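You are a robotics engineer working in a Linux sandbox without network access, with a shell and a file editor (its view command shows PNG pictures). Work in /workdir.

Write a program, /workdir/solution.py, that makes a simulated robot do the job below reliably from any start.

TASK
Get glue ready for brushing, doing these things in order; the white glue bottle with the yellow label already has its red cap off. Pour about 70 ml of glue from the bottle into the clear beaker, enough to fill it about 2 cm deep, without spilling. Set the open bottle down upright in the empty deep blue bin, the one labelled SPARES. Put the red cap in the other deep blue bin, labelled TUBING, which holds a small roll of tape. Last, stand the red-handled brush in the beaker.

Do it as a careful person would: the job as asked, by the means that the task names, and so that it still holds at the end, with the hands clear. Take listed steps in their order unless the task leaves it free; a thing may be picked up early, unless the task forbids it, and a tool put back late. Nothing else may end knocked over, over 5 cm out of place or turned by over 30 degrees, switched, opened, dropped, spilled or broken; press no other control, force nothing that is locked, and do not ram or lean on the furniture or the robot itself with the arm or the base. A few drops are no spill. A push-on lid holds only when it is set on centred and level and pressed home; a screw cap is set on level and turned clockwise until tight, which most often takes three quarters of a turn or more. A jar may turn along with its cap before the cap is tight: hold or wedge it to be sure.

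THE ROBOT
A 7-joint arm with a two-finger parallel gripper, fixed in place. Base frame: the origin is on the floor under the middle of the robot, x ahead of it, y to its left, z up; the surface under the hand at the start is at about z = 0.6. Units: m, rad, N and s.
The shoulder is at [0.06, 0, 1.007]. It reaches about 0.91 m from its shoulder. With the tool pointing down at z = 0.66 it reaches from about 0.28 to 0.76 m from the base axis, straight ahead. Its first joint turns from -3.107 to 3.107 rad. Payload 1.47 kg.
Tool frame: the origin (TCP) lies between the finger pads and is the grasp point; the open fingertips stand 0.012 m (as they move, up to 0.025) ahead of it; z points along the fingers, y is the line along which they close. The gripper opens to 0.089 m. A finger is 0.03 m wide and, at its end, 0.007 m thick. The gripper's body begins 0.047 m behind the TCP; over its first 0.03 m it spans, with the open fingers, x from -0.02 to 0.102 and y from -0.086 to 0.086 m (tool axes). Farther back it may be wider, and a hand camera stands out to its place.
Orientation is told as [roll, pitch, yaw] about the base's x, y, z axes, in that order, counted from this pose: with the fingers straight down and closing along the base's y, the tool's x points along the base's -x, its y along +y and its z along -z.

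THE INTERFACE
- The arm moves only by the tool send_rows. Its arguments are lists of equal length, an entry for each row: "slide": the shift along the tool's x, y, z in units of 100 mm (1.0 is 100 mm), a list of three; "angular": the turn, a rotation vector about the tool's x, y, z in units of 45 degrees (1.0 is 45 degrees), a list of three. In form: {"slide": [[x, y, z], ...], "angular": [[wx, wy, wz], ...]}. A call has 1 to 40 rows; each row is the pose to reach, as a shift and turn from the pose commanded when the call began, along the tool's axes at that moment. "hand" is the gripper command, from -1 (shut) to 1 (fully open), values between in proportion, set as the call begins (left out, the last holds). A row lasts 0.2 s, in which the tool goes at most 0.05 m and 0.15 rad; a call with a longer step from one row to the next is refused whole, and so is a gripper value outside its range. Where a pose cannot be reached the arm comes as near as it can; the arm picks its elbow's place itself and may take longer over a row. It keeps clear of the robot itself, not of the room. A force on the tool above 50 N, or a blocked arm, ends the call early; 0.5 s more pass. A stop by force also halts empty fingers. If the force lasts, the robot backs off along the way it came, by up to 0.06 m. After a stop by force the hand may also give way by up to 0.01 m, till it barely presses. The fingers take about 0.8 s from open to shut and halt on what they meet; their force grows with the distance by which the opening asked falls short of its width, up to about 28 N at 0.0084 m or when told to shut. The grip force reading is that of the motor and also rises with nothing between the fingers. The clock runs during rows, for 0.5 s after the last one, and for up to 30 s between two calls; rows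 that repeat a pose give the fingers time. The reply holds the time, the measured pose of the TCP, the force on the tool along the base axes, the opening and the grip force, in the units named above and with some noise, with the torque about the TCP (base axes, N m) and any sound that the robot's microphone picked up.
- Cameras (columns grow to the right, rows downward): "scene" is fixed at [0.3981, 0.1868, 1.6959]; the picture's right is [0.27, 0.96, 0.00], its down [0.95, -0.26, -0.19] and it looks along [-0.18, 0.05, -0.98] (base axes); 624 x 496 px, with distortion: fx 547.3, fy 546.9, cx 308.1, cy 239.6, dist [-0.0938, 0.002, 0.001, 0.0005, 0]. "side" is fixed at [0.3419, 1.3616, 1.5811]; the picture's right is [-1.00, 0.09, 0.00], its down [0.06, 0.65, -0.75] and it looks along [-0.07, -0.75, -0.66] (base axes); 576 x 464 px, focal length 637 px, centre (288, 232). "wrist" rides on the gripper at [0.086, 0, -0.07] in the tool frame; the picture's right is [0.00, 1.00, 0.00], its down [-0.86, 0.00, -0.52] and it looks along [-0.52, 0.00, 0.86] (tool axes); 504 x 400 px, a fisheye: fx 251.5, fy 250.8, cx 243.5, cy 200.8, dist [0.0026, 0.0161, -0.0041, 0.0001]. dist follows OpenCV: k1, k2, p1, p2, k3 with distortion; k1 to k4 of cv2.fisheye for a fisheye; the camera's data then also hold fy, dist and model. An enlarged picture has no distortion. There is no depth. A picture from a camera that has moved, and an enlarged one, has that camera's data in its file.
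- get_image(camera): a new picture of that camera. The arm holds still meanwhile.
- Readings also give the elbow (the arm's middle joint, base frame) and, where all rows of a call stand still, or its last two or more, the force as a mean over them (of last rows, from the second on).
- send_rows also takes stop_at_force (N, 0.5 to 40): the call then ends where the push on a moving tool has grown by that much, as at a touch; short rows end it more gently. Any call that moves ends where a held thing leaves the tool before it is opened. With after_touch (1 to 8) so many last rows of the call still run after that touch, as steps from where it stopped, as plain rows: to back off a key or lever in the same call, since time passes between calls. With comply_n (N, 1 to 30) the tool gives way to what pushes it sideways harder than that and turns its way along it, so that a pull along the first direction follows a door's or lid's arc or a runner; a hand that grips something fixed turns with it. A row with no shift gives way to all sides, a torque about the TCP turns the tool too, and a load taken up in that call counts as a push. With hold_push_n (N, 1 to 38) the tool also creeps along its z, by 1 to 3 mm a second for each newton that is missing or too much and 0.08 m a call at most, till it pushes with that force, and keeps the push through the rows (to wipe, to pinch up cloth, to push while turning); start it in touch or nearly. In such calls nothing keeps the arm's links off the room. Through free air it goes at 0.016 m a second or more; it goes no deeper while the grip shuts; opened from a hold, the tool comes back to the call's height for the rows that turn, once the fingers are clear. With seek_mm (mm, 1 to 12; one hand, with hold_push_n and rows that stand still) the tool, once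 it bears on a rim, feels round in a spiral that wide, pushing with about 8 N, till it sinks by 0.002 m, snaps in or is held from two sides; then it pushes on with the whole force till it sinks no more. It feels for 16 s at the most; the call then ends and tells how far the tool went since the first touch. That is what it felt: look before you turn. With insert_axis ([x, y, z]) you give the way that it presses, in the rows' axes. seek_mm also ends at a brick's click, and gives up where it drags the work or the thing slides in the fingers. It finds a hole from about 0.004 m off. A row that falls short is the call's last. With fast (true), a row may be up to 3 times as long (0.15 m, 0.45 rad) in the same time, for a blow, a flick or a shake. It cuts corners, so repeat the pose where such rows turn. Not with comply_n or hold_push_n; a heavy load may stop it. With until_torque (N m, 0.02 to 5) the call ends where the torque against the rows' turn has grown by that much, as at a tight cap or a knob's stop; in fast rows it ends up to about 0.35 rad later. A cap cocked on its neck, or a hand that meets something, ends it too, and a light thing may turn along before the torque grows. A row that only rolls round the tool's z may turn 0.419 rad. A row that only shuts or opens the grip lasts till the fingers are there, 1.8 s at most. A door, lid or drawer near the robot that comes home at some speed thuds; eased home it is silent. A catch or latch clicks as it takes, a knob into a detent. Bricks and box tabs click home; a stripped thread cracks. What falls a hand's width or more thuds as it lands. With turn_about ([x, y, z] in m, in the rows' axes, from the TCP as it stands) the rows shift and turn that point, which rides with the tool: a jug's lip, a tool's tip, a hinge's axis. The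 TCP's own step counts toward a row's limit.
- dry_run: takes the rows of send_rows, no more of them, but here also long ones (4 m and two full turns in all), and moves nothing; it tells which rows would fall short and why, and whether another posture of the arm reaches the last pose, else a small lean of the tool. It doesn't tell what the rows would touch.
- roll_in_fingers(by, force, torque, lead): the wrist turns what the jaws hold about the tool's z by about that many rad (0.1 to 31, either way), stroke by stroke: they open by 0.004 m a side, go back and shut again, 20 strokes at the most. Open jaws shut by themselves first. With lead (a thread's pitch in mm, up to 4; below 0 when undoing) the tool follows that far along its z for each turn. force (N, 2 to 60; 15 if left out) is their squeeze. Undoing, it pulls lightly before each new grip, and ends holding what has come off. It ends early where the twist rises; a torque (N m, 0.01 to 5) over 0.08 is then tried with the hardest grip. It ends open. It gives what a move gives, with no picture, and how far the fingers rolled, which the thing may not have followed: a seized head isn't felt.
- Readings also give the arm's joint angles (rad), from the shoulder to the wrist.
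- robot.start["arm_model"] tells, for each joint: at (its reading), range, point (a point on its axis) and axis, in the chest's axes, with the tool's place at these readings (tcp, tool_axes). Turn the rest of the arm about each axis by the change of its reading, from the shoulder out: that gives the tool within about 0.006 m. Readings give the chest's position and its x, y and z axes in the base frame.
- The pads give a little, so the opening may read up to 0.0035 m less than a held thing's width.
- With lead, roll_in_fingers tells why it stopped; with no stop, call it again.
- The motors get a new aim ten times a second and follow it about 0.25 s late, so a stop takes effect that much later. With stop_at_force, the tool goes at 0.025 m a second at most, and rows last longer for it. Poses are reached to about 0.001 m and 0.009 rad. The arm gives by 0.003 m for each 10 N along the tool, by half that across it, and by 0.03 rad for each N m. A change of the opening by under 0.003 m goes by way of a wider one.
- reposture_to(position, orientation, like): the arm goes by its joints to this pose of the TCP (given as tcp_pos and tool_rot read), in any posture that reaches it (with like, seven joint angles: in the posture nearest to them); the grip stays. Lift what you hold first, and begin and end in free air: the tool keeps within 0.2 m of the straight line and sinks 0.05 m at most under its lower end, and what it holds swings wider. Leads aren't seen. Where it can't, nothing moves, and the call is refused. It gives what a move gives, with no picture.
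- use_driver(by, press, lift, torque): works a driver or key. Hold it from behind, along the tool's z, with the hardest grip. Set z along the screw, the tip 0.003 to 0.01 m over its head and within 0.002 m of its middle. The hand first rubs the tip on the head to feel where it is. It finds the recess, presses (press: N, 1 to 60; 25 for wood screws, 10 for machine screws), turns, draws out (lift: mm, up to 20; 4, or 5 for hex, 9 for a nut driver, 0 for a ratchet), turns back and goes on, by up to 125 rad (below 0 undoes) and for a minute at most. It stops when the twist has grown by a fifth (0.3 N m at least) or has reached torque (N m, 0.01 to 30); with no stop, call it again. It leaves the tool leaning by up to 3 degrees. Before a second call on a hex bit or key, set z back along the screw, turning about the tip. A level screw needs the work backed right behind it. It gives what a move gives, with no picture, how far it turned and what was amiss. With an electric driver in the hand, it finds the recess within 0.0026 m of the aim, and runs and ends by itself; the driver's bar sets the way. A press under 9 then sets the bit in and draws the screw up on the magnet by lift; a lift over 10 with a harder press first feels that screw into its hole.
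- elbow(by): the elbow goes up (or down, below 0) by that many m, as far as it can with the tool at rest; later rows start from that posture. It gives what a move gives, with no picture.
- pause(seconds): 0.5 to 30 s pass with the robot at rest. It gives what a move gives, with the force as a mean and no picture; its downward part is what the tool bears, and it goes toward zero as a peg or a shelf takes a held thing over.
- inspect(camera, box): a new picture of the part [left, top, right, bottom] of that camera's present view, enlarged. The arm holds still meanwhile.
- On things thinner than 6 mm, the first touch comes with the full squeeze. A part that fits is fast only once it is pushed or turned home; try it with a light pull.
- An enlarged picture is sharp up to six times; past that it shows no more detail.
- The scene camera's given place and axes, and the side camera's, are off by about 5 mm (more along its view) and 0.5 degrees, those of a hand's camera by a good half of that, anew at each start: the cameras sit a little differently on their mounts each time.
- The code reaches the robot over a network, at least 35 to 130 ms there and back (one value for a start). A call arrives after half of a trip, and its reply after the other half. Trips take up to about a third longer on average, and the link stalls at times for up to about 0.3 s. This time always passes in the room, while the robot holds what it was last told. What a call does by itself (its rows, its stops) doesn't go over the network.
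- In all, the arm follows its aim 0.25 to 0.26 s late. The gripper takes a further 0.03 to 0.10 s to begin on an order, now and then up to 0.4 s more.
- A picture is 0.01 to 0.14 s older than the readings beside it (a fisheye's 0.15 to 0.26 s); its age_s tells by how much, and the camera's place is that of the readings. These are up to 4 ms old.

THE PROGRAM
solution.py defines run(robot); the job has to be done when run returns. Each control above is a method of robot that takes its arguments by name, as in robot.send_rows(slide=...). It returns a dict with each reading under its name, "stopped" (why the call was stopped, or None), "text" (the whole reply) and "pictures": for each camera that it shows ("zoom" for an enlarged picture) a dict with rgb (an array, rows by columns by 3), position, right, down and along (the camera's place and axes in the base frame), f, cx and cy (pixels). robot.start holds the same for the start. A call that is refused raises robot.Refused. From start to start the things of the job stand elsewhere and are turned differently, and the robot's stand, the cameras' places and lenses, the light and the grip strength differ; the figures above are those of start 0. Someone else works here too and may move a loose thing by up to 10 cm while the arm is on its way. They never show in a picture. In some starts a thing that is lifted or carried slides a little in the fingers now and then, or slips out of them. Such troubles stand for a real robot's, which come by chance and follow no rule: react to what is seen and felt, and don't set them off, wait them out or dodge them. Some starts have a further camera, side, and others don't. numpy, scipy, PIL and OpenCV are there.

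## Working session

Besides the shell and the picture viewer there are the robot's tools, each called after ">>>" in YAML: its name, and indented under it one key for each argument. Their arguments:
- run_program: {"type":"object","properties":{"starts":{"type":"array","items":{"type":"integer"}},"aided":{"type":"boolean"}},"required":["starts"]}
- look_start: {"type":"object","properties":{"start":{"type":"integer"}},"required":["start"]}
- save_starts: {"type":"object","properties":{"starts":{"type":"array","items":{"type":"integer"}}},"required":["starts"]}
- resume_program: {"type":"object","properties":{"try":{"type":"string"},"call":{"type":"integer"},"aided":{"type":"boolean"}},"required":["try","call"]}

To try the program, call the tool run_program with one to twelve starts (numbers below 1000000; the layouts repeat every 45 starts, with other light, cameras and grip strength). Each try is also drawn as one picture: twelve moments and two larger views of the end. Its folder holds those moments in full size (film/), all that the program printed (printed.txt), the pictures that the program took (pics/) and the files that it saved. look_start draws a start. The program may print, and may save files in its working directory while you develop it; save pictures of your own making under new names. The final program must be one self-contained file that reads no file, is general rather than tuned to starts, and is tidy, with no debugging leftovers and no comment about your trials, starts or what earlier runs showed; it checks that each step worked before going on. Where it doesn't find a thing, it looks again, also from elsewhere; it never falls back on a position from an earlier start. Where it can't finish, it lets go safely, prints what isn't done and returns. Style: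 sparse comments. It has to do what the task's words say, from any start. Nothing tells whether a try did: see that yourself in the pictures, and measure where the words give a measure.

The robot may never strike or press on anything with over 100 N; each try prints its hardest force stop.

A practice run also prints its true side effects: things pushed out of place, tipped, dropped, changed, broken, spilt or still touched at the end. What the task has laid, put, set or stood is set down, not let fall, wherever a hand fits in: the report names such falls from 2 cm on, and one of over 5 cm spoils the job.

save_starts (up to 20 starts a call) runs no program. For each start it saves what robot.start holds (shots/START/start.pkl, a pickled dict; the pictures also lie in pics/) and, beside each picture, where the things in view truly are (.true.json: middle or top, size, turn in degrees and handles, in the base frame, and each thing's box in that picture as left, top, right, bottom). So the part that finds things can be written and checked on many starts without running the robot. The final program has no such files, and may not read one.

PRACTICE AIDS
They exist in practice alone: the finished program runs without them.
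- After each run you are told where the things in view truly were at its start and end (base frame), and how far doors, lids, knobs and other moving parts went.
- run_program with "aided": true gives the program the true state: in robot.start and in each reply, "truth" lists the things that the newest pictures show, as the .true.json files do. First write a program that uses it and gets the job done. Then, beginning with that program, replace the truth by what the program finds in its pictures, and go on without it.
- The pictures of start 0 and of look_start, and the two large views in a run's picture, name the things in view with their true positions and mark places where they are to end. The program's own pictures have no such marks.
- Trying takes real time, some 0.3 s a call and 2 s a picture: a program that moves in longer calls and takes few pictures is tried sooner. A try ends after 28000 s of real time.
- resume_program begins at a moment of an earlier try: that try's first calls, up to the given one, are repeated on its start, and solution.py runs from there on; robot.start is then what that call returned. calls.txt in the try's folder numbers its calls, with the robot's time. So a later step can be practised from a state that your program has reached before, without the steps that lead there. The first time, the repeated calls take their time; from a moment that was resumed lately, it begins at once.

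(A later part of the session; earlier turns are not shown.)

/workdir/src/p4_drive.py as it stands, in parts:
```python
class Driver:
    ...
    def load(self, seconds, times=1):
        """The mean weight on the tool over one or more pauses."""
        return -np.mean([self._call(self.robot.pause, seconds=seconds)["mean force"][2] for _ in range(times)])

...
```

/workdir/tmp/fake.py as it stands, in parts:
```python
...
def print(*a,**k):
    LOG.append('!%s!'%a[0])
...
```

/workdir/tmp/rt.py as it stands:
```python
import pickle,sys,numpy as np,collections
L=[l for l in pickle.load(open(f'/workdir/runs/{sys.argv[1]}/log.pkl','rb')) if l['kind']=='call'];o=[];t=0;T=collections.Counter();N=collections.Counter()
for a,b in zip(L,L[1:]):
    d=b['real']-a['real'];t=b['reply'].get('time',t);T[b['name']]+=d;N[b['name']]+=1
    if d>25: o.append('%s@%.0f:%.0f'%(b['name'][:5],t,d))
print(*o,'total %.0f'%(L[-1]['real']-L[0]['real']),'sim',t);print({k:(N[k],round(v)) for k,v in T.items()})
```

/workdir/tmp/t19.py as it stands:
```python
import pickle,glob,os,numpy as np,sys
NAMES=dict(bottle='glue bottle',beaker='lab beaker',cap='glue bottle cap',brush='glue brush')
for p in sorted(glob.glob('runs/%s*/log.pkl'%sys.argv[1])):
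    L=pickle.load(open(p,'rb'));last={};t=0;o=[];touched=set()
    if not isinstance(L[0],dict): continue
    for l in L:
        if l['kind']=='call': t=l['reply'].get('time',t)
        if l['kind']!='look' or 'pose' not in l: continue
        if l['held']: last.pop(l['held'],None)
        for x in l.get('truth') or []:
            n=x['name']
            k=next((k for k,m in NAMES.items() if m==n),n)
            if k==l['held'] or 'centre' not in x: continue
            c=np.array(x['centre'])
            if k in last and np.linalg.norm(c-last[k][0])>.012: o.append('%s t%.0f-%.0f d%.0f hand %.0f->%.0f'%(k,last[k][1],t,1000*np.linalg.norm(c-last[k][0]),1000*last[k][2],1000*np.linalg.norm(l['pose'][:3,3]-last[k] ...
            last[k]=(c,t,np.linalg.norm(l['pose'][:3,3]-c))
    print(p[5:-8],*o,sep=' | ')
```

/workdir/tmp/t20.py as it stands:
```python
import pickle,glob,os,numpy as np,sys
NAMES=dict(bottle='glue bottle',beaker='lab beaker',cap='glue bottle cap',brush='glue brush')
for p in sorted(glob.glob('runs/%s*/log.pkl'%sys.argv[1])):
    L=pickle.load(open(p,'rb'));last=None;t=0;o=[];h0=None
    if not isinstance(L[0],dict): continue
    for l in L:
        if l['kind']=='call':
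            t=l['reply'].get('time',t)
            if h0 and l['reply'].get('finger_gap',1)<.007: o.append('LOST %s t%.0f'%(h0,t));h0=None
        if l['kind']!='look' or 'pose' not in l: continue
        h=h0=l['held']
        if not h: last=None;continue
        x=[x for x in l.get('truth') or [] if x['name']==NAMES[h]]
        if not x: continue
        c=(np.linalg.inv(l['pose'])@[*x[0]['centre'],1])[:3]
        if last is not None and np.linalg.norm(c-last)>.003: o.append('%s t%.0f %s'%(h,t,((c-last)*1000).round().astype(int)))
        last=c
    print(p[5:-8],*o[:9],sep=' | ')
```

>>> run_program:
  starts: [1,4,5,6,8,10,12,14,15,16,17,19]
  aided: true

```text
start 1: the program ran to its end; ended at 560 s after 210 calls; force stops 0; side effects: none; picture: runs/011_start1/film.png
truly, at the start (base frame, m): glue bottle middle [0.398, 0.35, 0.666], turned 158.0 degrees; lab beaker middle [0.592, 0.361, 0.647], turned -20.0 degrees; shelf bin top [0.334, 0.561, 0.604], turned -150.0 degrees; glue bottle cap middle [0.412, 0.154, 0.608], turned -135.0 degrees; shelf bin top [0.212, 0.406, 0.604], turned -135.0 degrees; glue brush middle [0.616, 0.538, 0.606], turned -141.0 degrees; tubing bin middle [0.212, 0.406, 0.662], turned -135.0 degrees
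truly, at the end (base frame, m): glue bottle middle [0.328, 0.58, 0.67], turned 38.0 degrees; lab beaker middle [0.592, 0.362, 0.647], turned -20.0 degrees; shelf bin top [0.334, 0.561, 0.604], turned -150.0 degrees; glue bottle cap middle [0.206, 0.364, 0.612], turned 130.0 degrees; shelf bin top [0.212, 0.406, 0.604], turned -135.0 degrees; glue brush middle [0.606, 0.35, 0.678], turned 136.0 degrees; spares bin middle [0.334, 0.561, 0.662], turned -150.0 degrees; spanner middle [0.503, 0.683, 0.608], turned -47.0 degrees; blue parts bin middle [0.491, 0.692, 0.637], turned -124.0 degrees; tubing bin middle [0.212, 0.406, 0.662], turned -135.0 degrees
REFUSED pause the controller broke the call off; the robot may have moved
Poured 75 ml by weight.
Trying again: something has moved at the brush.
All four steps are done.

start 4: the program ran to its end; ended at 671 s after 291 calls; force stops 0; side effects: glue bottle/cap tipped; picture: runs/011_start4/film.png
truly, at the start (base frame, m): glue bottle middle [0.123, 0.352, 0.666], turned 112.0 degrees; lab beaker middle [0.348, 0.263, 0.647], turned -109.0 degrees; shelf bin top [0.162, 0.626, 0.604], turned -135.0 degrees; glue bottle cap middle [0.242, 0.253, 0.608], turned -135.0 degrees; shelf bin top [0.042, 0.506, 0.604], turned -135.0 degrees; glue brush middle [0.517, 0.459, 0.606], turned 74.0 degrees
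truly, at the end (base frame, m): glue bottle middle [0.154, 0.646, 0.67], turned 19.0 degrees; lab beaker middle [0.348, 0.263, 0.647], turned -109.0 degrees; shelf bin top [0.162, 0.626, 0.604], turned -135.0 degrees; glue bottle cap middle [-0.012, 0.487, 0.619], turned 16.0 degrees; shelf bin top [0.042, 0.506, 0.604], turned -135.0 degrees; glue brush middle [0.345, 0.244, 0.678], turned 81.0 degrees
REFUSED pause the controller broke the call off; the robot may have moved
REFUSED pause the controller broke the call off; the robot may have moved
Poured 76 ml by weight.
   send_rows 440.3 stopped in row 12: the held thing left the tool; the commanded pose is now the measured one [-0.1, -0.2, -0.3] None
Trying again: the cap slipped out of the fingers.
Trying again: there is no safe way to the cap.
Trying again: there is no safe way to the cap.
Trying again: there is no safe way to the cap.
Trying again: there is no safe way to the cap.
Trying again: there is no safe way to the cap.
Trying again: there is no safe way to the cap.
Trying again: there is no safe way to the cap.
Trying again: there is no safe way to the cap.
Trying again: there is no safe way to the cap.
Trying again: there is no safe way to the cap.
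Trying again: there is no safe way to the cap.
Trying again: something has moved at the brush.
   send_rows 521.7 stopped in row 8: the held thing left the tool; the commanded pose is now the measured one [0.2, 0.9, 2.0] None
Trying again: the brush slipped out of the fingers.
Trying again: the brush slipped out of the fingers.
Trying again: the brush slipped out of the fingers.
All four steps are done.

start 5: the program ran to its end; ended at 580 s after 232 calls; force stops 0; side effects: none; picture: runs/011_start5/film.png
truly, at the start (base frame, m): glue bottle middle [0.264, 0.357, 0.666], turned 5.0 degrees; lab beaker middle [0.473, 0.443, 0.647], turned 129.0 degrees; shelf bin top [0.277, 0.617, 0.604], turned 28.0 degrees; glue bottle cap middle [0.293, 0.273, 0.608], turned -135.0 degrees; shelf bin top [0.093, 0.525, 0.604], turned -135.0 degrees; glue brush middle [0.581, 0.516, 0.606], turned -21.0 degrees; tubing bin middle [0.093, 0.525, 0.662], turned -135.0 degrees; insulating tape middle [0.05, 0.568, 0.613], turned -135.0 degrees; maroon dust sheet middle [-0.145, 0.635, 0.67]; spares bin middle [0.277, 0.617, 0.662], turned 28.0 degrees
truly, at the end (base frame, m): glue bottle middle [0.278, 0.619, 0.67], turned 80.0 degrees; lab beaker middle [0.473, 0.443, 0.647], turned 129.0 degrees; shelf bin top [0.277, 0.617, 0.604], turned 28.0 degrees; glue bottle cap middle [0.091, 0.493, 0.612], turned -30.0 degrees; shelf bin top [0.093, 0.525, 0.604], turned -135.0 degrees; glue brush middle [0.473, 0.461, 0.678], turned -94.0 degrees; spares bin middle [0.277, 0.617, 0.662], turned 28.0 degrees
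   send_rows 66.5 stopped in row 7: the held thing left the tool; the commanded pose is now the measured one [0.7, 1.5, 2.6] None
Trying again: the bottle slipped out of the fingers.
REFUSED pause the controller broke the call off; the robot may have moved
Poured 68 ml by weight.
Trying again: the fingers missed the brush.
Trying again: the fingers missed the brush.
All four steps are done.

start 6: the program ran to its end; ended at 618 s after 153 calls; force stops 0; side effects: none; picture: runs/011_start6/film.png
truly, at the start (base frame, m): glue bottle middle [0.357, 0.465, 0.666], turned -147.0 degrees; lab beaker middle [0.51, 0.452, 0.647], turned 169.0 degrees; shelf bin top [0.27, 0.622, 0.604], turned 42.0 degrees; glue bottle cap middle [0.33, 0.236, 0.608], turned -135.0 degrees; shelf bin top [0.13, 0.488, 0.604], turned -135.0 degrees; glue brush middle [0.444, 0.556, 0.606], turned -135.0 degrees; tubing bin middle [0.13, 0.488, 0.662], turned -135.0 degrees; insulating tape middle [0.088, 0.53, 0.613], turned -135.0 degrees; spares bin middle [0.27, 0.622, 0.662], turned 42.0 degrees
truly, at the end (base frame, m): glue bottle middle [0.286, 0.604, 0.67], turned 119.0 degrees; lab beaker middle [0.51, 0.452, 0.647], turned 169.0 degrees; shelf bin top [0.27, 0.622, 0.604], turned 42.0 degrees; glue bottle cap middle [0.128, 0.448, 0.612], turned -59.0 degrees; shelf bin top [0.13, 0.488, 0.604], turned -135.0 degrees; glue brush middle [0.444, 0.556, 0.606], turned -135.0 degrees; tubing bin middle [0.13, 0.488, 0.662], turned -135.0 degrees; insulating tape middle [0.088, 0.53, 0.613], turned -135.0 degrees; spares bin middle [0.27, 0.622, 0.662], turned 42.0 degrees; maroon dust sheet middle [-0.109, 0.599, 0.67]
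REFUSED pause the controller broke the call off; the robot may have moved
Poured 66 ml by weight.
Trying again: there is no safe way to the brush.
Trying again: there is no safe way to the brush.
Trying again: there is no safe way to the brush.
Trying again: there is no safe way to the brush.
Trying again: there is no safe way to the brush.
Trying again: there is no safe way to the brush.
Trying again: there is no safe way to the brush.
Trying again: there is no safe way to the brush.
Trying again: there is no safe way to the brush.
Trying again: there is no safe way to the brush.
Trying again: there is no safe way to the brush.
Trying again: there is no safe way to the brush.
Stopped: there is no safe way to the brush. Not done: standing the brush in the beaker.

start 8: the program ran to its end; ended at 237 s after 113 calls; force stops 0; side effects: glue bottle tipped; spilled 29 ml or g; glue bottle was dropped, not set down; something was spilt; picture: runs/011_start8/film.png
truly, at the start (base frame, m): glue bottle middle [0.426, 0.219, 0.666], turned -11.0 degrees; lab beaker middle [0.37, 0.341, 0.647], turned -125.0 degrees; shelf bin top [0.207, 0.581, 0.604], turned -135.0 degrees; glue bottle cap middle [0.287, 0.208, 0.608], turned -135.0 degrees; shelf bin top [0.087, 0.46, 0.604], turned -135.0 degrees; glue brush middle [0.597, 0.415, 0.606], turned 82.0 degrees
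truly, at the end (base frame, m): glue bottle middle [0.385, 0.215, 0.626], turned 9.0 degrees; lab beaker middle [0.367, 0.35, 0.647], turned -125.0 degrees; shelf bin top [0.207, 0.581, 0.604], turned -135.0 degrees; glue bottle cap middle [0.287, 0.208, 0.608], turned -135.0 degrees; shelf bin top [0.087, 0.46, 0.604], turned -135.0 degrees; glue brush middle [0.597, 0.415, 0.606], turned 82.0 degrees; spares bin middle [0.207, 0.581, 0.662], turned -135.0 degrees; blue parts bin middle [0.365, 0.746, 0.637], turned -124.0 degrees; tubing bin middle [0.087, 0.46, 0.662], turned -135.0 degrees; spanner middle [0.378, 0.737, 0.608], turned -47.0 degrees; insulating tape middle [0.044, 0.503, 0.613], turned -135.0 degrees
   reposture_to 164.8 the held thing left the tool; the commanded pose is now the measured one [-0.5, -0.4, 0.4] None
Trying again: the bottle slipped out of the fingers.
Stopped: cannot find the bottle. Not done: pouring the glue, setting the bottle in the SPARES bin, putting the cap in the TUBING bin, standing the brush in the beaker.

start 10: the program ran to its end; ended at 551 s after 164 calls; force stops 0; side effects: none; picture: runs/011_start10/film.png
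truly, at the start (base frame, m): glue bottle middle [0.443, 0.473, 0.666], turned 158.0 degrees; lab beaker middle [0.337, 0.532, 0.647], turned -131.0 degrees; shelf bin top [0.165, 0.644, 0.604], turned 54.0 degrees; glue bottle cap middle [0.252, 0.243, 0.608], turned -135.0 degrees; shelf bin top [0.052, 0.495, 0.604], turned -135.0 degrees; glue brush middle [0.569, 0.501, 0.606], turned 116.0 degrees; tubing bin middle [0.052, 0.495, 0.662], turned -135.0 degrees; insulating tape middle [0.01, 0.537, 0.613], turned -135.0 degrees; spares bin middle [0.165, 0.644, 0.662], turned 54.0 degrees; maroon dust sheet middle [-0.18, 0.599, 0.67]
truly, at the end (base frame, m): glue bottle middle [0.189, 0.642, 0.67], turned -100.0 degrees; lab beaker middle [0.337, 0.532, 0.647], turned -132.0 degrees; shelf bin top [0.165, 0.644, 0.604], turned 54.0 degrees; glue bottle cap middle [0.042, 0.449, 0.612], turned -40.0 degrees; shelf bin top [0.052, 0.495, 0.604], turned -135.0 degrees; glue brush middle [0.35, 0.522, 0.678], turned 146.0 degrees; spares bin middle [0.165, 0.644, 0.662], turned 54.0 degrees; blue parts bin middle [0.331, 0.781, 0.637], turned -124.0 degrees; spanner middle [0.343, 0.772, 0.608], turned -47.0 degrees; tubing bin middle [0.052, 0.495, 0.662], turned -135.0 degrees; insulating tape middle [0.01, 0.537, 0.613], turned -135.0 degrees
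REFUSED pause the controller broke the call off; the robot may have moved
Poured 76 ml by weight.
All four steps are done.

start 12: the program ran to its end; ended at 629 s after 218 calls; force stops 0; side effects: none; picture: runs/011_start12/film.png
truly, at the start (base frame, m): glue bottle middle [0.343, -0.085, 0.666], turned -52.0 degrees; lab beaker middle [0.318, 0.127, 0.647], turned 103.0 degrees; shelf bin top [0.507, 0.364, 0.604], turned 180.0 degrees; glue bottle cap middle [0.3, 0.044, 0.608], turned 180.0 degrees; shelf bin top [0.337, 0.364, 0.604], turned 180.0 degrees; glue brush middle [0.786, -0.091, 0.606], turned 54.0 degrees; tubing bin middle [0.337, 0.364, 0.662], turned 180.0 degrees; maroon dust sheet middle [0.247, 0.551, 0.67]; insulating tape middle [0.337, 0.424, 0.613], turned 180.0 degrees; spares bin middle [0.507, 0.364, 0.662], turned 180.0 degrees
truly, at the end (base frame, m): glue bottle middle [0.508, 0.387, 0.67], turned -81.0 degrees; lab beaker middle [0.318, 0.127, 0.647], turned 103.0 degrees; shelf bin top [0.507, 0.364, 0.604], turned 180.0 degrees; glue bottle cap middle [0.297, 0.341, 0.612], turned -120.0 degrees; shelf bin top [0.337, 0.364, 0.604], turned 180.0 degrees; glue brush middle [0.314, 0.146, 0.678], turned -77.0 degrees; tubing bin middle [0.337, 0.364, 0.662], turned 180.0 degrees; spares bin middle [0.507, 0.364, 0.662], turned 180.0 degrees; insulating tape middle [0.337, 0.424, 0.613], turned 180.0 degrees
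Poured 69 ml by weight.
REFUSED reposture_to it found no way there; nothing moved
All four steps are done.

start 14: the program ran to its end; ended at 500 s after 176 calls; force stops 0; side effects: none; picture: runs/011_start14/film.png
truly, at the start (base frame, m): glue bottle middle [0.262, 0.373, 0.666], turned 41.0 degrees; lab beaker middle [0.542, 0.53, 0.647], turned -8.0 degrees; shelf bin top [0.2, 0.588, 0.604], turned -135.0 degrees; glue bottle cap middle [0.28, 0.215, 0.608], turned -135.0 degrees; shelf bin top [0.08, 0.467, 0.604], turned -135.0 degrees; glue brush middle [0.423, 0.31, 0.606], turned 45.0 degrees; tubing bin middle [0.08, 0.467, 0.662], turned -135.0 degrees; spares bin middle [0.2, 0.588, 0.662], turned -135.0 degrees
truly, at the end (base frame, m): glue bottle middle [0.197, 0.589, 0.67], turned 107.0 degrees; lab beaker middle [0.542, 0.53, 0.647], turned -8.0 degrees; shelf bin top [0.2, 0.588, 0.604], turned -135.0 degrees; glue bottle cap middle [0.08, 0.435, 0.612], turned 72.0 degrees; shelf bin top [0.08, 0.467, 0.604], turned -135.0 degrees; glue brush middle [0.556, 0.541, 0.678], turned -135.0 degrees; spanner middle [0.37, 0.745, 0.608], turned -47.0 degrees; blue parts bin middle [0.358, 0.754, 0.637], turned -124.0 degrees; spares bin middle [0.2, 0.588, 0.662], turned -135.0 degrees
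REFUSED pause the controller broke the call off; the robot may have moved
Poured 67 ml by weight.
All four steps are done.

start 15: the program ran to its end; ended at 580 s after 231 calls; force stops 0; side effects: none; picture: runs/011_start15/film.png
truly, at the start (base frame, m): glue bottle middle [0.329, 0.289, 0.666], turned -166.0 degrees; lab beaker middle [0.551, 0.34, 0.647], turned -40.0 degrees; shelf bin top [0.32, 0.538, 0.604], turned -135.0 degrees; glue bottle cap middle [0.4, 0.166, 0.608], turned -135.0 degrees; shelf bin top [0.2, 0.418, 0.604], turned -135.0 degrees; glue brush middle [0.626, 0.484, 0.606], turned -43.0 degrees
truly, at the end (base frame, m): glue bottle middle [0.301, 0.543, 0.67], turned -90.0 degrees; lab beaker middle [0.551, 0.34, 0.647], turned -40.0 degrees; shelf bin top [0.32, 0.538, 0.604], turned -135.0 degrees; glue bottle cap middle [0.2, 0.377, 0.612], turned 91.0 degrees; shelf bin top [0.2, 0.418, 0.604], turned -135.0 degrees; glue brush middle [0.565, 0.35, 0.678], turned -137.0 degrees; spares bin middle [0.32, 0.538, 0.662], turned -135.0 degrees; tubing bin middle [0.2, 0.418, 0.662], turned -135.0 degrees; spanner middle [0.491, 0.695, 0.608], turned -47.0 degrees; blue parts bin middle [0.479, 0.704, 0.637], turned -124.0 degrees
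Poured 74 ml by weight.
All four steps are done.

start 16: the program ran to its end; ended at 499 s after 182 calls; force stops 0; side effects: none; picture: runs/011_start16/film.png
truly, at the start (base frame, m): glue bottle middle [0.346, 0.329, 0.666], turned -132.0 degrees; lab beaker middle [0.272, 0.427, 0.647], turned 63.0 degrees; shelf bin top [0.129, 0.607, 0.604], turned 39.0 degrees; glue bottle cap middle [0.264, 0.165, 0.608], turned -135.0 degrees; shelf bin top [0.064, 0.417, 0.604], turned -135.0 degrees; glue brush middle [0.474, 0.442, 0.606], turned 142.0 degrees; tubing bin middle [0.064, 0.417, 0.662], turned -135.0 degrees
truly, at the end (base frame, m): glue bottle middle [0.155, 0.574, 0.67], turned -53.0 degrees; lab beaker middle [0.272, 0.427, 0.647], turned 63.0 degrees; shelf bin top [0.129, 0.607, 0.604], turned 39.0 degrees; glue bottle cap middle [0.056, 0.371, 0.612], turned -130.0 degrees; shelf bin top [0.064, 0.417, 0.604], turned -135.0 degrees; glue brush middle [0.257, 0.434, 0.678], turned -18.0 degrees; tubing bin middle [0.064, 0.417, 0.662], turned -135.0 degrees; spares bin middle [0.129, 0.607, 0.662], turned 39.0 degrees; insulating tape middle [0.021, 0.46, 0.613], turned -135.0 degrees; blue parts bin middle [0.342, 0.703, 0.637], turned -124.0 degrees; spanner middle [0.354, 0.694, 0.608], turned -47.0 degrees
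REFUSED pause the controller broke the call off; the robot may have moved
Poured 74 ml by weight.
REFUSED reposture_to it found no way there; nothing moved
REFUSED reposture_to it found no way there; nothing moved
All four steps are done.

start 17: the program ran to its end; ended at 521 s after 184 calls; force stops 0; side effects: none; picture: runs/011_start17/film.png
truly, at the start (base frame, m): glue bottle middle [0.431, 0.284, 0.666], turned 88.0 degrees; lab beaker middle [0.544, 0.342, 0.647], turned 60.0 degrees; shelf bin top [0.183, 0.605, 0.604], turned -135.0 degrees; glue bottle cap middle [0.263, 0.232, 0.608], turned -135.0 degrees; shelf bin top [0.063, 0.484, 0.604], turned -135.0 degrees; glue brush middle [0.586, 0.544, 0.606], turned -175.0 degrees
truly, at the end (base frame, m): glue bottle middle [0.161, 0.616, 0.67], turned -1.0 degrees; lab beaker middle [0.545, 0.342, 0.647], turned 60.0 degrees; shelf bin top [0.183, 0.605, 0.604], turned -135.0 degrees; glue bottle cap middle [0.063, 0.443, 0.612], turned 45.0 degrees; shelf bin top [0.063, 0.484, 0.604], turned -135.0 degrees; glue brush middle [0.558, 0.332, 0.678], turned 140.0 degrees
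REFUSED pause the controller broke the call off; the robot may have moved
REFUSED pause the controller broke the call off; the robot may have moved
Poured 71 ml by weight.
All four steps are done.

start 19: the program ran to its end; ended at 1942 s after 480 calls; force stops 0; side effects: none; picture: runs/011_start19/film.png
truly, at the start (base frame, m): glue bottle middle [0.251, 0.349, 0.666], turned -28.0 degrees; lab beaker middle [0.626, 0.468, 0.647], turned -95.0 degrees; shelf bin top [0.216, 0.607, 0.604], turned -146.0 degrees; glue bottle cap middle [0.251, 0.244, 0.608], turned -135.0 degrees; shelf bin top [0.051, 0.496, 0.604], turned -135.0 degrees; glue brush middle [0.503, 0.345, 0.606], turned -111.0 degrees
truly, at the end (base frame, m): glue bottle middle [0.21, 0.636, 0.67], turned 35.0 degrees; lab beaker middle [0.626, 0.463, 0.647], turned -95.0 degrees; shelf bin top [0.216, 0.607, 0.604], turned -146.0 degrees; glue bottle cap middle [0.092, 0.506, 0.612], turned 141.0 degrees; shelf bin top [0.051, 0.496, 0.604], turned -135.0 degrees; glue brush middle [0.643, 0.461, 0.678], turned 180.0 degrees
REFUSED pause the controller broke the call off; the robot may have moved
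Trying again: something has moved at the beaker.
Trying again: something has moved at the beaker.
Trying again: something has moved at the beaker.
Trying again: the bottle did not come down where it should.
Trying again: the bottle did not come down where it should.
Trying again: the bottle did not come down where it should.
Trying again: something has moved at the beaker.
Poured 70 ml by weight.
Trying again: the arm stopped: stopped in row 17: the force on the tool changed by as much as was asked; the commanded pose now lies on the row's line, as far along as the tool got.
   send_rows 1874.1 stopped in row 31: the held thing left the tool; the commanded pose is now the measured one [0.6, 0.4, 0.8] None
Trying again: the brush slipped out of the fingers.
Trying again: something has moved at the brush.
All four steps are done.
```

```bash
cd /workdir; python tmp/t19.py 011; python tmp/t20.py 011; echo; python tmp/tl3.py 011_start8 0 999 bottle,beaker 1 | cut -c1-170 | head -40; grep -n "" runs/011_start8/calls.txt | sed -n 25,75p | cut -c1-150
```

```text
011_start1
011_start10
011_start12
011_start14
011_start15
011_start16
011_start17
011_start19 | brush t1830-1840 d80 hand 105->200
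011_start4 | brush t484-489 d68 hand 109->71
011_start5 | brush t457-462 d84 hand 85->31 | brush t499-506 d16 hand 73->201
011_start6
011_start8
011_start1
011_start10
011_start12
011_start14
011_start15
011_start16
011_start17 | brush t500 [1 0 4]
011_start19 | bottle t320 [3 0 1] | bottle t1183 [-1  0  6] | LOST brush t1874 | brush t1921 [ 5 -3  7]
011_start4 | bottle t388 [-2  0  3] | LOST cap t440 | LOST brush t522 | LOST brush t544 | LOST brush t618 | brush t650 [5 0 9]
011_start5 | LOST bottle t66 | brush t552 [ 3 -1  2]
011_start6
011_start8 | LOST bottle t165

0s c1 t0 z1014 bot T[426 219] | bea T[370 341] 
1w c2 t0 z1014 bot T[426 219] | bea T[370 341] 
2w c3 t0 z1014 bot[428 222] e3 >999 | bea[371 342] e1 >999 
3s c4 t0 z1014 bot[428 222] e3 | bea[371 342] e1 
4w c9 t12 z921 bot[428 222] e3 | bea[368 340] e2 
5s c10 t12 z921 bot[428 222] e3 | bea[368 340] e2 
6w c12 t18 z921 bot[428 222] e3 | bea[369 340] e1 
7s c13 t18 z921 bot[428 222] e3 | bea[369 340] e1 
8w c15 t22 z921 bot[427 219] e1 | bea[369 340] e1 
9s c16 t22 z921 bot[427 219] e1 | bea[369 340] e1 
10w c19 t29 z921 bot[427 219] e1 | bea[369 340] e1 
11s c20 t29 z921 bot[427 219] e1 | bea[369 340] e1 
12w c29 t44 z929 bot[427 219] e1 | bea[371 339] e2 
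13s c30 t44 z929 bot[427 219] e1 | bea[371 339] e2 
14w c36 t53 z921 bot[427 219] e1 | bea[371 339] e2 
15s c37 t53 z921 bot[427 219] e1 | bea[371 339] e2 
16w c44 t65 z920 bot[427 219] e1 | bea[371 339] e2 
17s c45 t65 z920 bot[427 219] e1 | bea[371 339] e2 
   c46 t78 hand [124 403 920] gap 0.0798 F [0.2, -0.3, 0.1] 
18w c49 t82 z795 bot[427 217] e2 | bea[370 339] e2 
19w c52 t86 z749 bot[427 218] e1 | bea[370 340] e1 
20w c55 t92 z689 bot[426 219] e0 | bea[370 340] e1 
   c56 t93 hand [430 210 689] gap 0.0516 F [0.2, 0.2, -0.6] 
21w c57 t93 z689 botH tilt0 sl(0,0,-3,0)/0 e[0 0 0] | bea[370 340] e1 
22w c59 t96 z862 botH tilt1 sl(1,0,-4,-1)/0 e[ 0 -1  1] | bea[369 339] e2 
23w c65 t165 z856 bot T[385 215] | bea[367 348] e2 >9 
24s c66 t165 z856 bot T[385 215] | bea[367 348] e2 
25w c70 t172 z921 bot T[385 215] | bea[367 348] e2 
26s c71 t172 z921 bot T[385 215] | bea[367 348] e2 
27w c78 t185 z920 bot T[385 215] | bea[367 348] e2 
28s c79 t185 z920 bot T[385 215] | bea[367 348] e2 
29w c82 t191 z920 bot T[385 215] | bea[367 348] e2 
30s c83 t191 z920 bot T[385 215] | bea[367 348] e2 
31w c86 t197 z921 bot T[385 215] | bea[367 348] e2 
32s c87 t197 z921 bot T[385 215] | bea[367 348] e2 
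33w c94 t208 z929 bot T[385 215] | bea[367 348] e2 
34s c95 t208 z929 bot T[385 215] | bea[367 348] e2 
35w c100 t216 z921 bot T[385 215] | bea[367 348] e2 
36s c101 t216 z921 bot T[385 215] | bea[367 348] e2 
37w c108 t228 z920 bot T[385 215] | bea[367 348] e2 
25:25 40.3 s reposture_to
26:26 41.7 s reposture_to
27:27 43.0 s reposture_to
28:28 44.2 s reposture_to
29:29 44.3 s get_image
30:30 45.5 s get_image
31:31 47.5 s reposture_to
32:32 48.9 s reposture_to
33:33 50.2 s reposture_to
34:34 51.6 s reposture_to
35:35 53.0 s reposture_to
36:36 53.0 s get_image
37:37 54.5 s get_image
38:38 57.2 s reposture_to
39:39 58.6 s reposture_to
40:40 60.0 s reposture_to
41:41 61.4 s reposture_to
42:42 63.7 s reposture_to
43:43 65.0 s reposture_to
44:44 65.0 s get_image
45:45 66.2 s get_image
46:46 78.3 s send_rows
47:47 80.4 s reposture_to
48:48 81.9 s reposture_to
49:49 81.9 s get_image
50:50 83.3 s send_rows
51:51 86.5 s send_rows
52:52 86.5 s get_image
53:53 87.7 s send_rows
54:54 91.6 s send_rows
55:55 91.7 s get_image
56:56 93.4 s send_rows
57:57 93.5 s get_image
58:58 96.0 s send_rows
59:59 96.1 s get_image
60:60 127.3 s pause
61:61 157.8 s pause
62:62 161.5 s reposture_to
63:63 162.8 s reposture_to
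64:64 164.8 s reposture_to
65:65 164.9 s get_image
66:66 165.9 s get_image
67:67 169.0 s reposture_to
68:68 170.3 s reposture_to
69:69 172.3 s reposture_to
70:70 172.4 s get_image
71:71 173.8 s get_image
72:72 177.0 s reposture_to
73:73 179.2 s reposture_to
74:74 180.5 s reposture_to
75:75 181.9 s reposture_to
```

View /workdir/runs/011_start8/film.png

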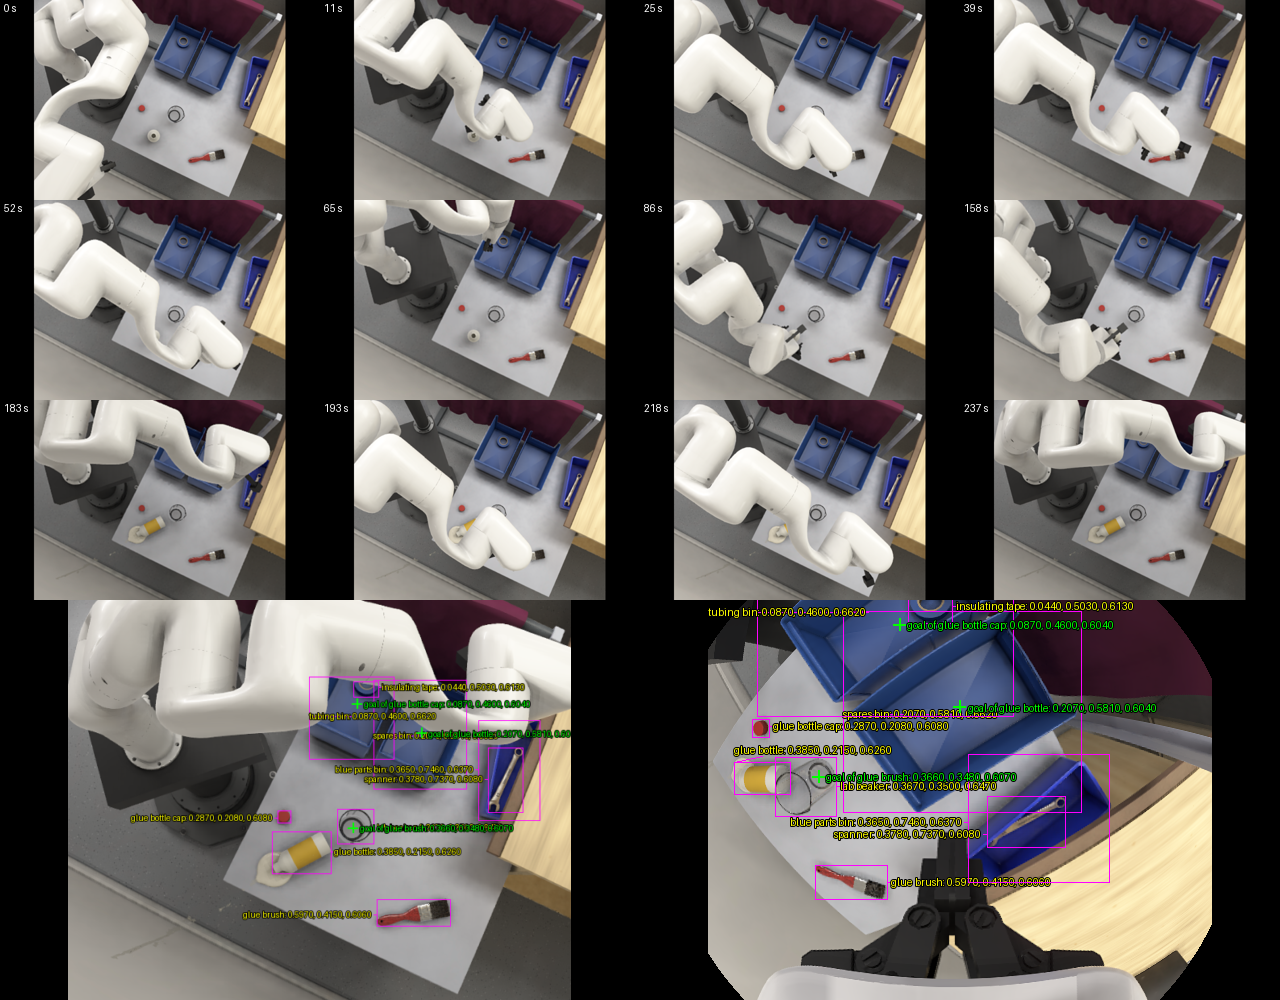

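```bash
cd /workdir; cat > tmp/t21.py <<'E'
import pickle,glob,os,numpy as np,sys
np.set_printoptions(precision=3,suppress=True,linewidth=200)
for p in sorted(glob.glob('runs/%s*/log.pkl'%sys.argv[1])):
    L=pickle.load(open(p,'rb'))
    if not isinstance(L[0],dict): continue
    C=[l for l in L if l['kind']=='call' and 'time' in l['reply']]
    for i,l in enumerate(C):
        r=l['reply']
        if 'left the tool' in (r.get('stopped') or '') :
            print(p[5:-8])
            for x in C[i-2:i+2]:
                q=x['reply'];print('    ',x['name'],q['time'],q['tcp_pos'],q['tool_rot'],q['finger_gap'],q['gripper_force'],q['force'],q.get('sound',''),(q.get('stopped') or '')[:22])
E
python tmp/t21.py 01; for r in 1 4 5 6 8 10 12 14 15 16 17 19; do python tmp/rt.py 011_start$r | grep -o 'total.*'; done; ls -l --time-style=full-iso runs/011_start*/log.pkl | awk '{print $7,$9}'
```

```text
010_start21
     send_rows 48.7 [0.4168, 0.2027, 0.6877] [-0.002, 0.436, 1.395] 0.08 0.0 [-0.1, 0.4, -0.5]  
     send_rows 51.2 [0.4166, 0.2027, 0.6879] [-0.002, 0.436, 1.395] 0.0521 27.4 [-1.1, 0.5, 0.5]  
     send_rows 53.6 [0.419, 0.2023, 0.8218] [-0.012, 0.419, 1.384] 0.0 19.7 [0.7, 0.1, 0.6]  stopped in row 8: the 
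     reposture_to 58.0 [0.337, 0.349, 0.8541] [0.053, 0.199, 1.791] 0.0 19.1 [-0.3, 0.0, 0.1]  
010_start21
     send_rows 531.4 [0.3556, 0.2218, 0.6298] [-0.002, -0.281, 1.253] 0.0604 0.1 [-0.8, 0.5, 0.3]  
     send_rows 533.5 [0.3556, 0.2216, 0.6298] [-0.002, -0.281, 1.253] 0.0231 27.5 [-0.3, 0.1, 0.2]  
     send_rows 535.8 [0.3559, 0.223, 0.7655] [-0.003, -0.288, 1.253] 0.0 22.5 [1.1, 0.0, -1.3]  stopped in row 7: the 
     send_rows 537.0 [0.355, 0.2217, 0.8004] [-0.002, -0.286, 1.252] 0.0 22.5 [0.7, -0.7, 0.1]  
011_start19
     reposture_to 1866.1 [0.4293, 0.3369, 0.8009] [-0.002, 0.002, -1.824] 0.0385 27.9 [0.1, 0.4, -0.4]  
     send_rows 1867.5 [0.4311, 0.336, 0.8007] [-0.002, 0.0, -1.826] 0.0385 27.9 [0.1, 0.0, 0.0]  
     send_rows 1874.1 [0.4297, 0.3355, 0.6589] [0.004, 0.002, -1.824] 0.0 21.7 [0.6, 0.4, 0.8]  stopped in row 31: the
     send_rows 1876.0 [0.4297, 0.3359, 0.8002] [0.004, 0.002, -1.824] 0.0 22.0 [-0.3, 0.6, 0.7]  
011_start4
     reposture_to 435.9 [0.0374, 0.4712, 0.8007] [0.002, 0.004, 0.784] 0.0286 24.7 [0.1, -0.8, 0.2]  
     send_rows 437.4 [0.0375, 0.4722, 0.8017] [0.003, 0.003, 0.782] 0.0286 24.6 [0.6, 0.1, -0.9]  
     send_rows 440.3 [0.0376, 0.4725, 0.7501] [-0.002, 0.002, 0.785] 0.0 20.2 [-0.1, -0.2, -0.3]  stopped in row 12: the
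     send_rows 441.5 [0.0369, 0.4715, 0.7997] [-0.002, 0.002, 0.785] 0.0 20.0 [-0.2, -0.7, -1.0]  
011_start4
     send_rows 517.2 [0.5471, 0.3989, 0.6308] [0.0, -0.417, 0.961] 0.0602 0.1 [0.3, -0.1, 0.3]  
     send_rows 519.3 [0.5473, 0.3989, 0.631] [0.0, -0.417, 0.961] 0.0232 25.0 [0.5, 0.3, -0.8]  
     send_rows 521.7 [0.548, 0.3998, 0.7907] [-0.004, -0.428, 0.963] 0.0 14.8 [0.2, 0.9, 2.0]  stopped in row 8: the 
     send_rows 525.3 [0.5466, 0.3982, 0.786] [-0.002, -0.42, 0.961] 0.0603 0.0 [-0.3, 1.0, 0.4]  
011_start5
     send_rows 62.5 [0.2604, 0.3656, 0.6885] [-0.003, 0.434, 2.094] 0.0802 0.2 [0.6, 0.3, 0.1]  
     send_rows 64.4 [0.2602, 0.3655, 0.6886] [-0.005, 0.434, 2.092] 0.0522 27.9 [0.2, 0.6, 0.1]  
     send_rows 66.5 [0.2618, 0.3683, 0.8027] [-0.009, 0.427, 2.089] 0.0003 22.4 [0.7, 1.5, 2.6]  stopped in row 7: the 
     reposture_to 70.1 [0.2617, 0.471, 0.8535] [0.005, 0.23, 2.115] 0.0003 22.7 [-0.5, 0.1, -0.3]  
011_start8
     reposture_to 161.5 [0.4079, 0.2444, 0.8619] [-0.199, 0.374, -1.611] 0.0516 27.9 [0.3, -0.6, -0.8]  
     reposture_to 162.8 [0.3832, 0.2769, 0.8625] [-0.346, 0.232, -1.957] 0.0516 27.7 [-0.1, -0.3, -1.6]  
     reposture_to 164.8 [0.3705, 0.2817, 0.8562] [-0.169, -0.005, -1.597] 0.0 15.4 [-0.5, -0.4, 0.4]  the held thing left th
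     reposture_to 169.0 [0.3201, 0.3571, 0.8763] [-0.105, 0.047, -0.868] 0.0 15.3 [0.8, 0.2, 0.1]  
total 4063 sim 559.9
total 4418 sim 671.0
total 4518 sim 580.0
total 5418 sim 618.0
total 869 sim 235.4
total 4594 sim 551.1
total 4142 sim 628.7
total 4007 sim 500.3
total 3718 sim 579.7
total 4325 sim 498.5
total 4260 sim 520.9
total 10271 sim 1942.2
23:41:08.110272512 runs/011_start1/log.pkl
23:49:58.453136671 runs/011_start10/log.pkl
23:41:48.638272118 runs/011_start12/log.pkl
23:39:34.570273422 runs/011_start14/log.pkl
23:35:17.898275917 runs/011_start15/log.pkl
23:46:14.270517452 runs/011_start16/log.pkl
23:45:09.614270165 runs/011_start17/log.pkl
01:25:25.825080994 runs/011_start19/log.pkl
23:46:24.875288442 runs/011_start4/log.pkl
23:48:05.055402144 runs/011_start5/log.pkl
00:04:33.465128165 runs/011_start6/log.pkl
22:47:53.910303564 runs/011_start8/log.pkl
```

```bash
cd /workdir; python tmp/tl3.py 011_start19 60 1800 bottle,beaker 1 | cut -c1-150 | head -120
```

```text
14w c36 t61 z864 botH tilt0 sl(5,-4,-6,0)/0 e[-1  2  0] | bea[636 465] T[626 468] 
15w c44 t129 z862 botH tilt40 sl(5,-4,-6,0)/40 e[-2  2  2] | bea[629 464] e5 >7 
16w c46 t134 z743 botH tilt60 sl(5,-4,-6,0)/60 e[-2  1  1] | bea[630 461] T[626 468] 
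17w c48 t137 z741 botH tilt74 sl(5,-4,-6,0)/74 e[-2  0  2] | bea[631 457] T[626 468] 
18w c63 t223 z743 botH tilt60 sl(5,-4,-6,0)/60 e[-1  1  2] | bea[629 461] T[626 468] 
19w c65 t225 z740 botH tilt74 sl(5,-4,-6,0)/73 e[-2  0  2] | bea[631 457] T[626 468] 
20w c80 t320 z743 botH tilt54 sl(6,-4,-6,7)/54 e[-1  0  2] >13 | bea[629 460] T[626 468] 
21w c83 t324 z862 botH tilt40 sl(6,-4,-6,7)/40 e[-1  0  2] | bea[629 460] T[626 468] 
22w c85 t329 z745 botH tilt60 sl(6,-4,-6,7)/60 e[-2 -1  2] | bea[631 460] T[626 468] 
23w c87 t332 z741 botH tilt74 sl(6,-4,-6,7)/74 e[-1 -1  2] | bea[631 460] T[626 468] 
24w c102 t425 z743 botH tilt60 sl(6,-4,-6,7)/60 e[-1  0  2] | bea[630 459] T[626 468] 
25w c104 t428 z742 botH tilt74 sl(6,-4,-6,7)/74 e[-1  0  2] | bea[632 457] T[626 468] 
26w c119 t522 z743 botH tilt60 sl(6,-4,-6,7)/60 e[-1  0  1] | bea[630 459] T[626 468] 
27w c121 t525 z741 botH tilt74 sl(6,-4,-6,7)/74 e[-2 -1  2] | bea[632 458] T[626 468] 
28w c136 t619 z744 botH tilt60 sl(3,-4,4,8)/57 e[-6  9 -1] >10 | bea[630 460] T[626 468] 
29w c139 t623 z871 botH tilt40 sl(3,-4,4,8)/37 e[-4 10 -5] | bea[630 460] T[626 468] 
30w c141 t628 z748 botH tilt60 sl(3,-4,4,8)/57 e[-4 11 -1] | bea[629 458] T[626 468] 
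31w c143 t631 z744 botH tilt74 sl(3,-4,4,8)/71 e[-3 11  1] | bea[630 456] T[626 468] 
32w c158 t725 z749 botH tilt60 sl(3,-4,4,8)/57 e[-3 10 -1] | bea[628 458] T[626 468] 
33w c160 t728 z744 botH tilt74 sl(3,-4,4,8)/71 e[-3 10  1] | bea[630 455] T[626 468] 
34w c175 t821 z748 botH tilt60 sl(3,-4,4,8)/57 e[-3 11 -1] | bea[629 458] T[626 468] 
35w c177 t824 z744 botH tilt74 sl(3,-4,4,8)/71 e[-3 10  1] | bea[630 456] T[626 468] 
36w c192 t918 z749 botH tilt58 sl(-0,-4,7,10)/55 e[-3 14 -2] >6 | bea[629 458] T[626 468] 
37w c194 t921 z742 botH tilt74 sl(-0,-4,7,10)/71 e[-4 15  1] | bea[629 458] T[626 468] 
38w c209 t1015 z749 botH tilt60 sl(-0,-4,7,10)/57 e[-4 15 -2] | bea[629 457] T[626 468] 
39w c211 t1017 z743 botH tilt74 sl(-0,-4,7,10)/71 e[-4 14  2] | bea[629 457] T[626 468] 
40w c226 t1111 z749 botH tilt55 sl(-4,-4,12,16)/53 e[-5 19 -2] >10 | bea[630 455] T[626 463] 
41w c231 t1118 z883 botH tilt0 sl(-4,-4,12,16)/3 e[ -7  -8 -16] | bea[630 455] T[626 463] 
42w c237 t1140 z882 botH tilt0 sl(-4,-4,12,16)/3 e[ -7  -7 -17] | bea[630 455] T[626 463] 
43w c243 t1161 z883 botH tilt0 sl(-4,-4,12,16)/3 e[ -7  -7 -16] | bea[630 455] T[626 463] 
44w c249 t1183 z883 botH tilt0 sl(-4,-4,16,17)/2 e[ -6  -6 -14] | bea[630 455] T[626 463] 
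   c252 t1199 STOP [450 505 699] gap 0.0507 F [-0.7, -1.1, 0.5] 
45w c253 t1199 z699 botH tilt0 sl(-4,-4,16,17)/2 e[ -6  -6 -14] | bea[630 455] T[626 463] 
   c254 t1201 hand [450 504 699] gap 0.0805 F [0.8, -0.1, -0.3] 
46w c256 t1202 z792 bot[452 516] T[457 512] >13 | bea[630 455] T[626 463] 
   c257 t1214 hand [449 504 792] gap 0.0805 F [-1.2, 0.3, 0.6] 
47w c259 t1216 z795 bot[452 513] e5 | bea[630 455] T[626 463] 
48w c262 t1221 z748 bot[453 514] e4 | bea[630 455] T[626 463] 
49w c265 t1227 z688 bot[451 510] T[457 512] | bea[630 455] T[626 463] MISSING 
   c266 t1229 hand [450 506 688] gap 0.0522 F [-0.2, 0.1, 0.5] 
50w c267 t1229 z688 botH tilt0 sl(6,-4,-5,0)/0 e[-2 -5  0] | bea[630 455] T[626 463] 
51w c269 t1232 z863 botH tilt0 sl(6,-4,-5,0)/0 e[-2 -4  0] | bea[630 455] T[626 463] 
52w c272 t1239 z861 botH tilt40 sl(6,-4,-5,0)/40 e[ 1 -4  3] | bea[616 461] T[626 463] >14 
53w c274 t1241 z860 botH tilt40 sl(6,-4,-5,0)/40 e[ 2 -5  3] | bea[617 461] T[626 463] 
54w c276 t1247 z742 botH tilt60 sl(10,-4,-11,-0)/58 e[-6  2  6] >8 | bea[616 463] T[626 463] 
55w c279 t1250 z855 botH tilt40 sl(10,-4,-11,-0)/38 e[-4  0  8] | bea[616 463] T[626 463] 
56w c281 t1254 z784 botH tilt60 sl(10,-4,-11,-0)/58 e[-6  1  6] | bea[615 463] T[626 463] 
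57w c283 t1257 z783 botH tilt74 sl(10,-4,-11,-0)/72 e[-7  3  4] | bea[615 463] T[626 463] 
58w c298 t1351 z784 botH tilt60 sl(10,-4,-11,-0)/58 e[-6  2  6] | bea[615 464] T[626 463] 
59w c300 t1354 z784 botH tilt74 sl(10,-4,-11,-0)/72 e[-7  3  5] | bea[615 464] T[626 463] 
60w c315 t1448 z784 botH tilt60 sl(10,-4,-11,-0)/57 e[-5  2  7] | bea[614 464] T[626 463] 
61w c317 t1451 z783 botH tilt74 sl(10,-4,-11,-0)/72 e[-7  2  4] | bea[614 464] T[626 463] 
62w c332 t1546 z784 botH tilt60 sl(10,-4,-11,-0)/57 e[-6  2  6] | bea[616 461] T[626 463] 
63w c334 t1548 z783 botH tilt74 sl(10,-4,-11,-0)/71 e[-7  2  5] | bea[616 461] T[626 463] 
64w c349 t1643 z783 botH tilt60 sl(10,-4,-11,-0)/57 e[-5  2  6] | bea[615 464] T[626 463] 
65w c351 t1646 z783 botH tilt74 sl(10,-4,-11,-0)/71 e[-8  2  5] | bea[615 464] T[626 463] 
66w c372 t1749 z855 botH tilt2 sl(8,-4,-10,1)/4 e[-3 -2  7] | bea[615 464] T[626 463] 
   c375 t1759 STOP [202 631 693] gap 0.051 F [-0.8, 0.1, 0.9] 
67w c376 t1759 z693 botH tilt0 sl(9,-4,-10,1)/2 e[-2 -2  7] | bea[615 464] T[626 463] 
   c377 t1761 hand [202 631 693] gap 0.0664 F [-1.1, -0.7, 0.5] 
68w c379 t1763 z799 bot[206 640] e6 >7 | bea[615 464] T[626 463] 
   c380 t1766 hand [202 630 799] gap 0.0505 F [-0.7, -0.1, 0.0] 
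69w c384 t1771 z801 bot[206 640] e6 | bea[615 464] T[626 463] 
70w c387 t1778 z691 bot[206 640] e6 | bea[615 464] T[626 463] 
71w c390 t1784 z630 bot[206 640] e6 | bea[615 464] T[626 463] 
   c391 t1785 hand [253 235 630] gap 0.0287 F [0.4, 0.2, 0.3] 
72w c392 t1785 z630 bot[206 640] e6 | bea[615 464] T[626 463] 
73w c394 t1788 z804 bot[206 640] e6 | bea[615 464] T[626 463] 
74w c399 t1794 z805 bot[206 640] e6 | bea[615 464] T[626 463] 
```

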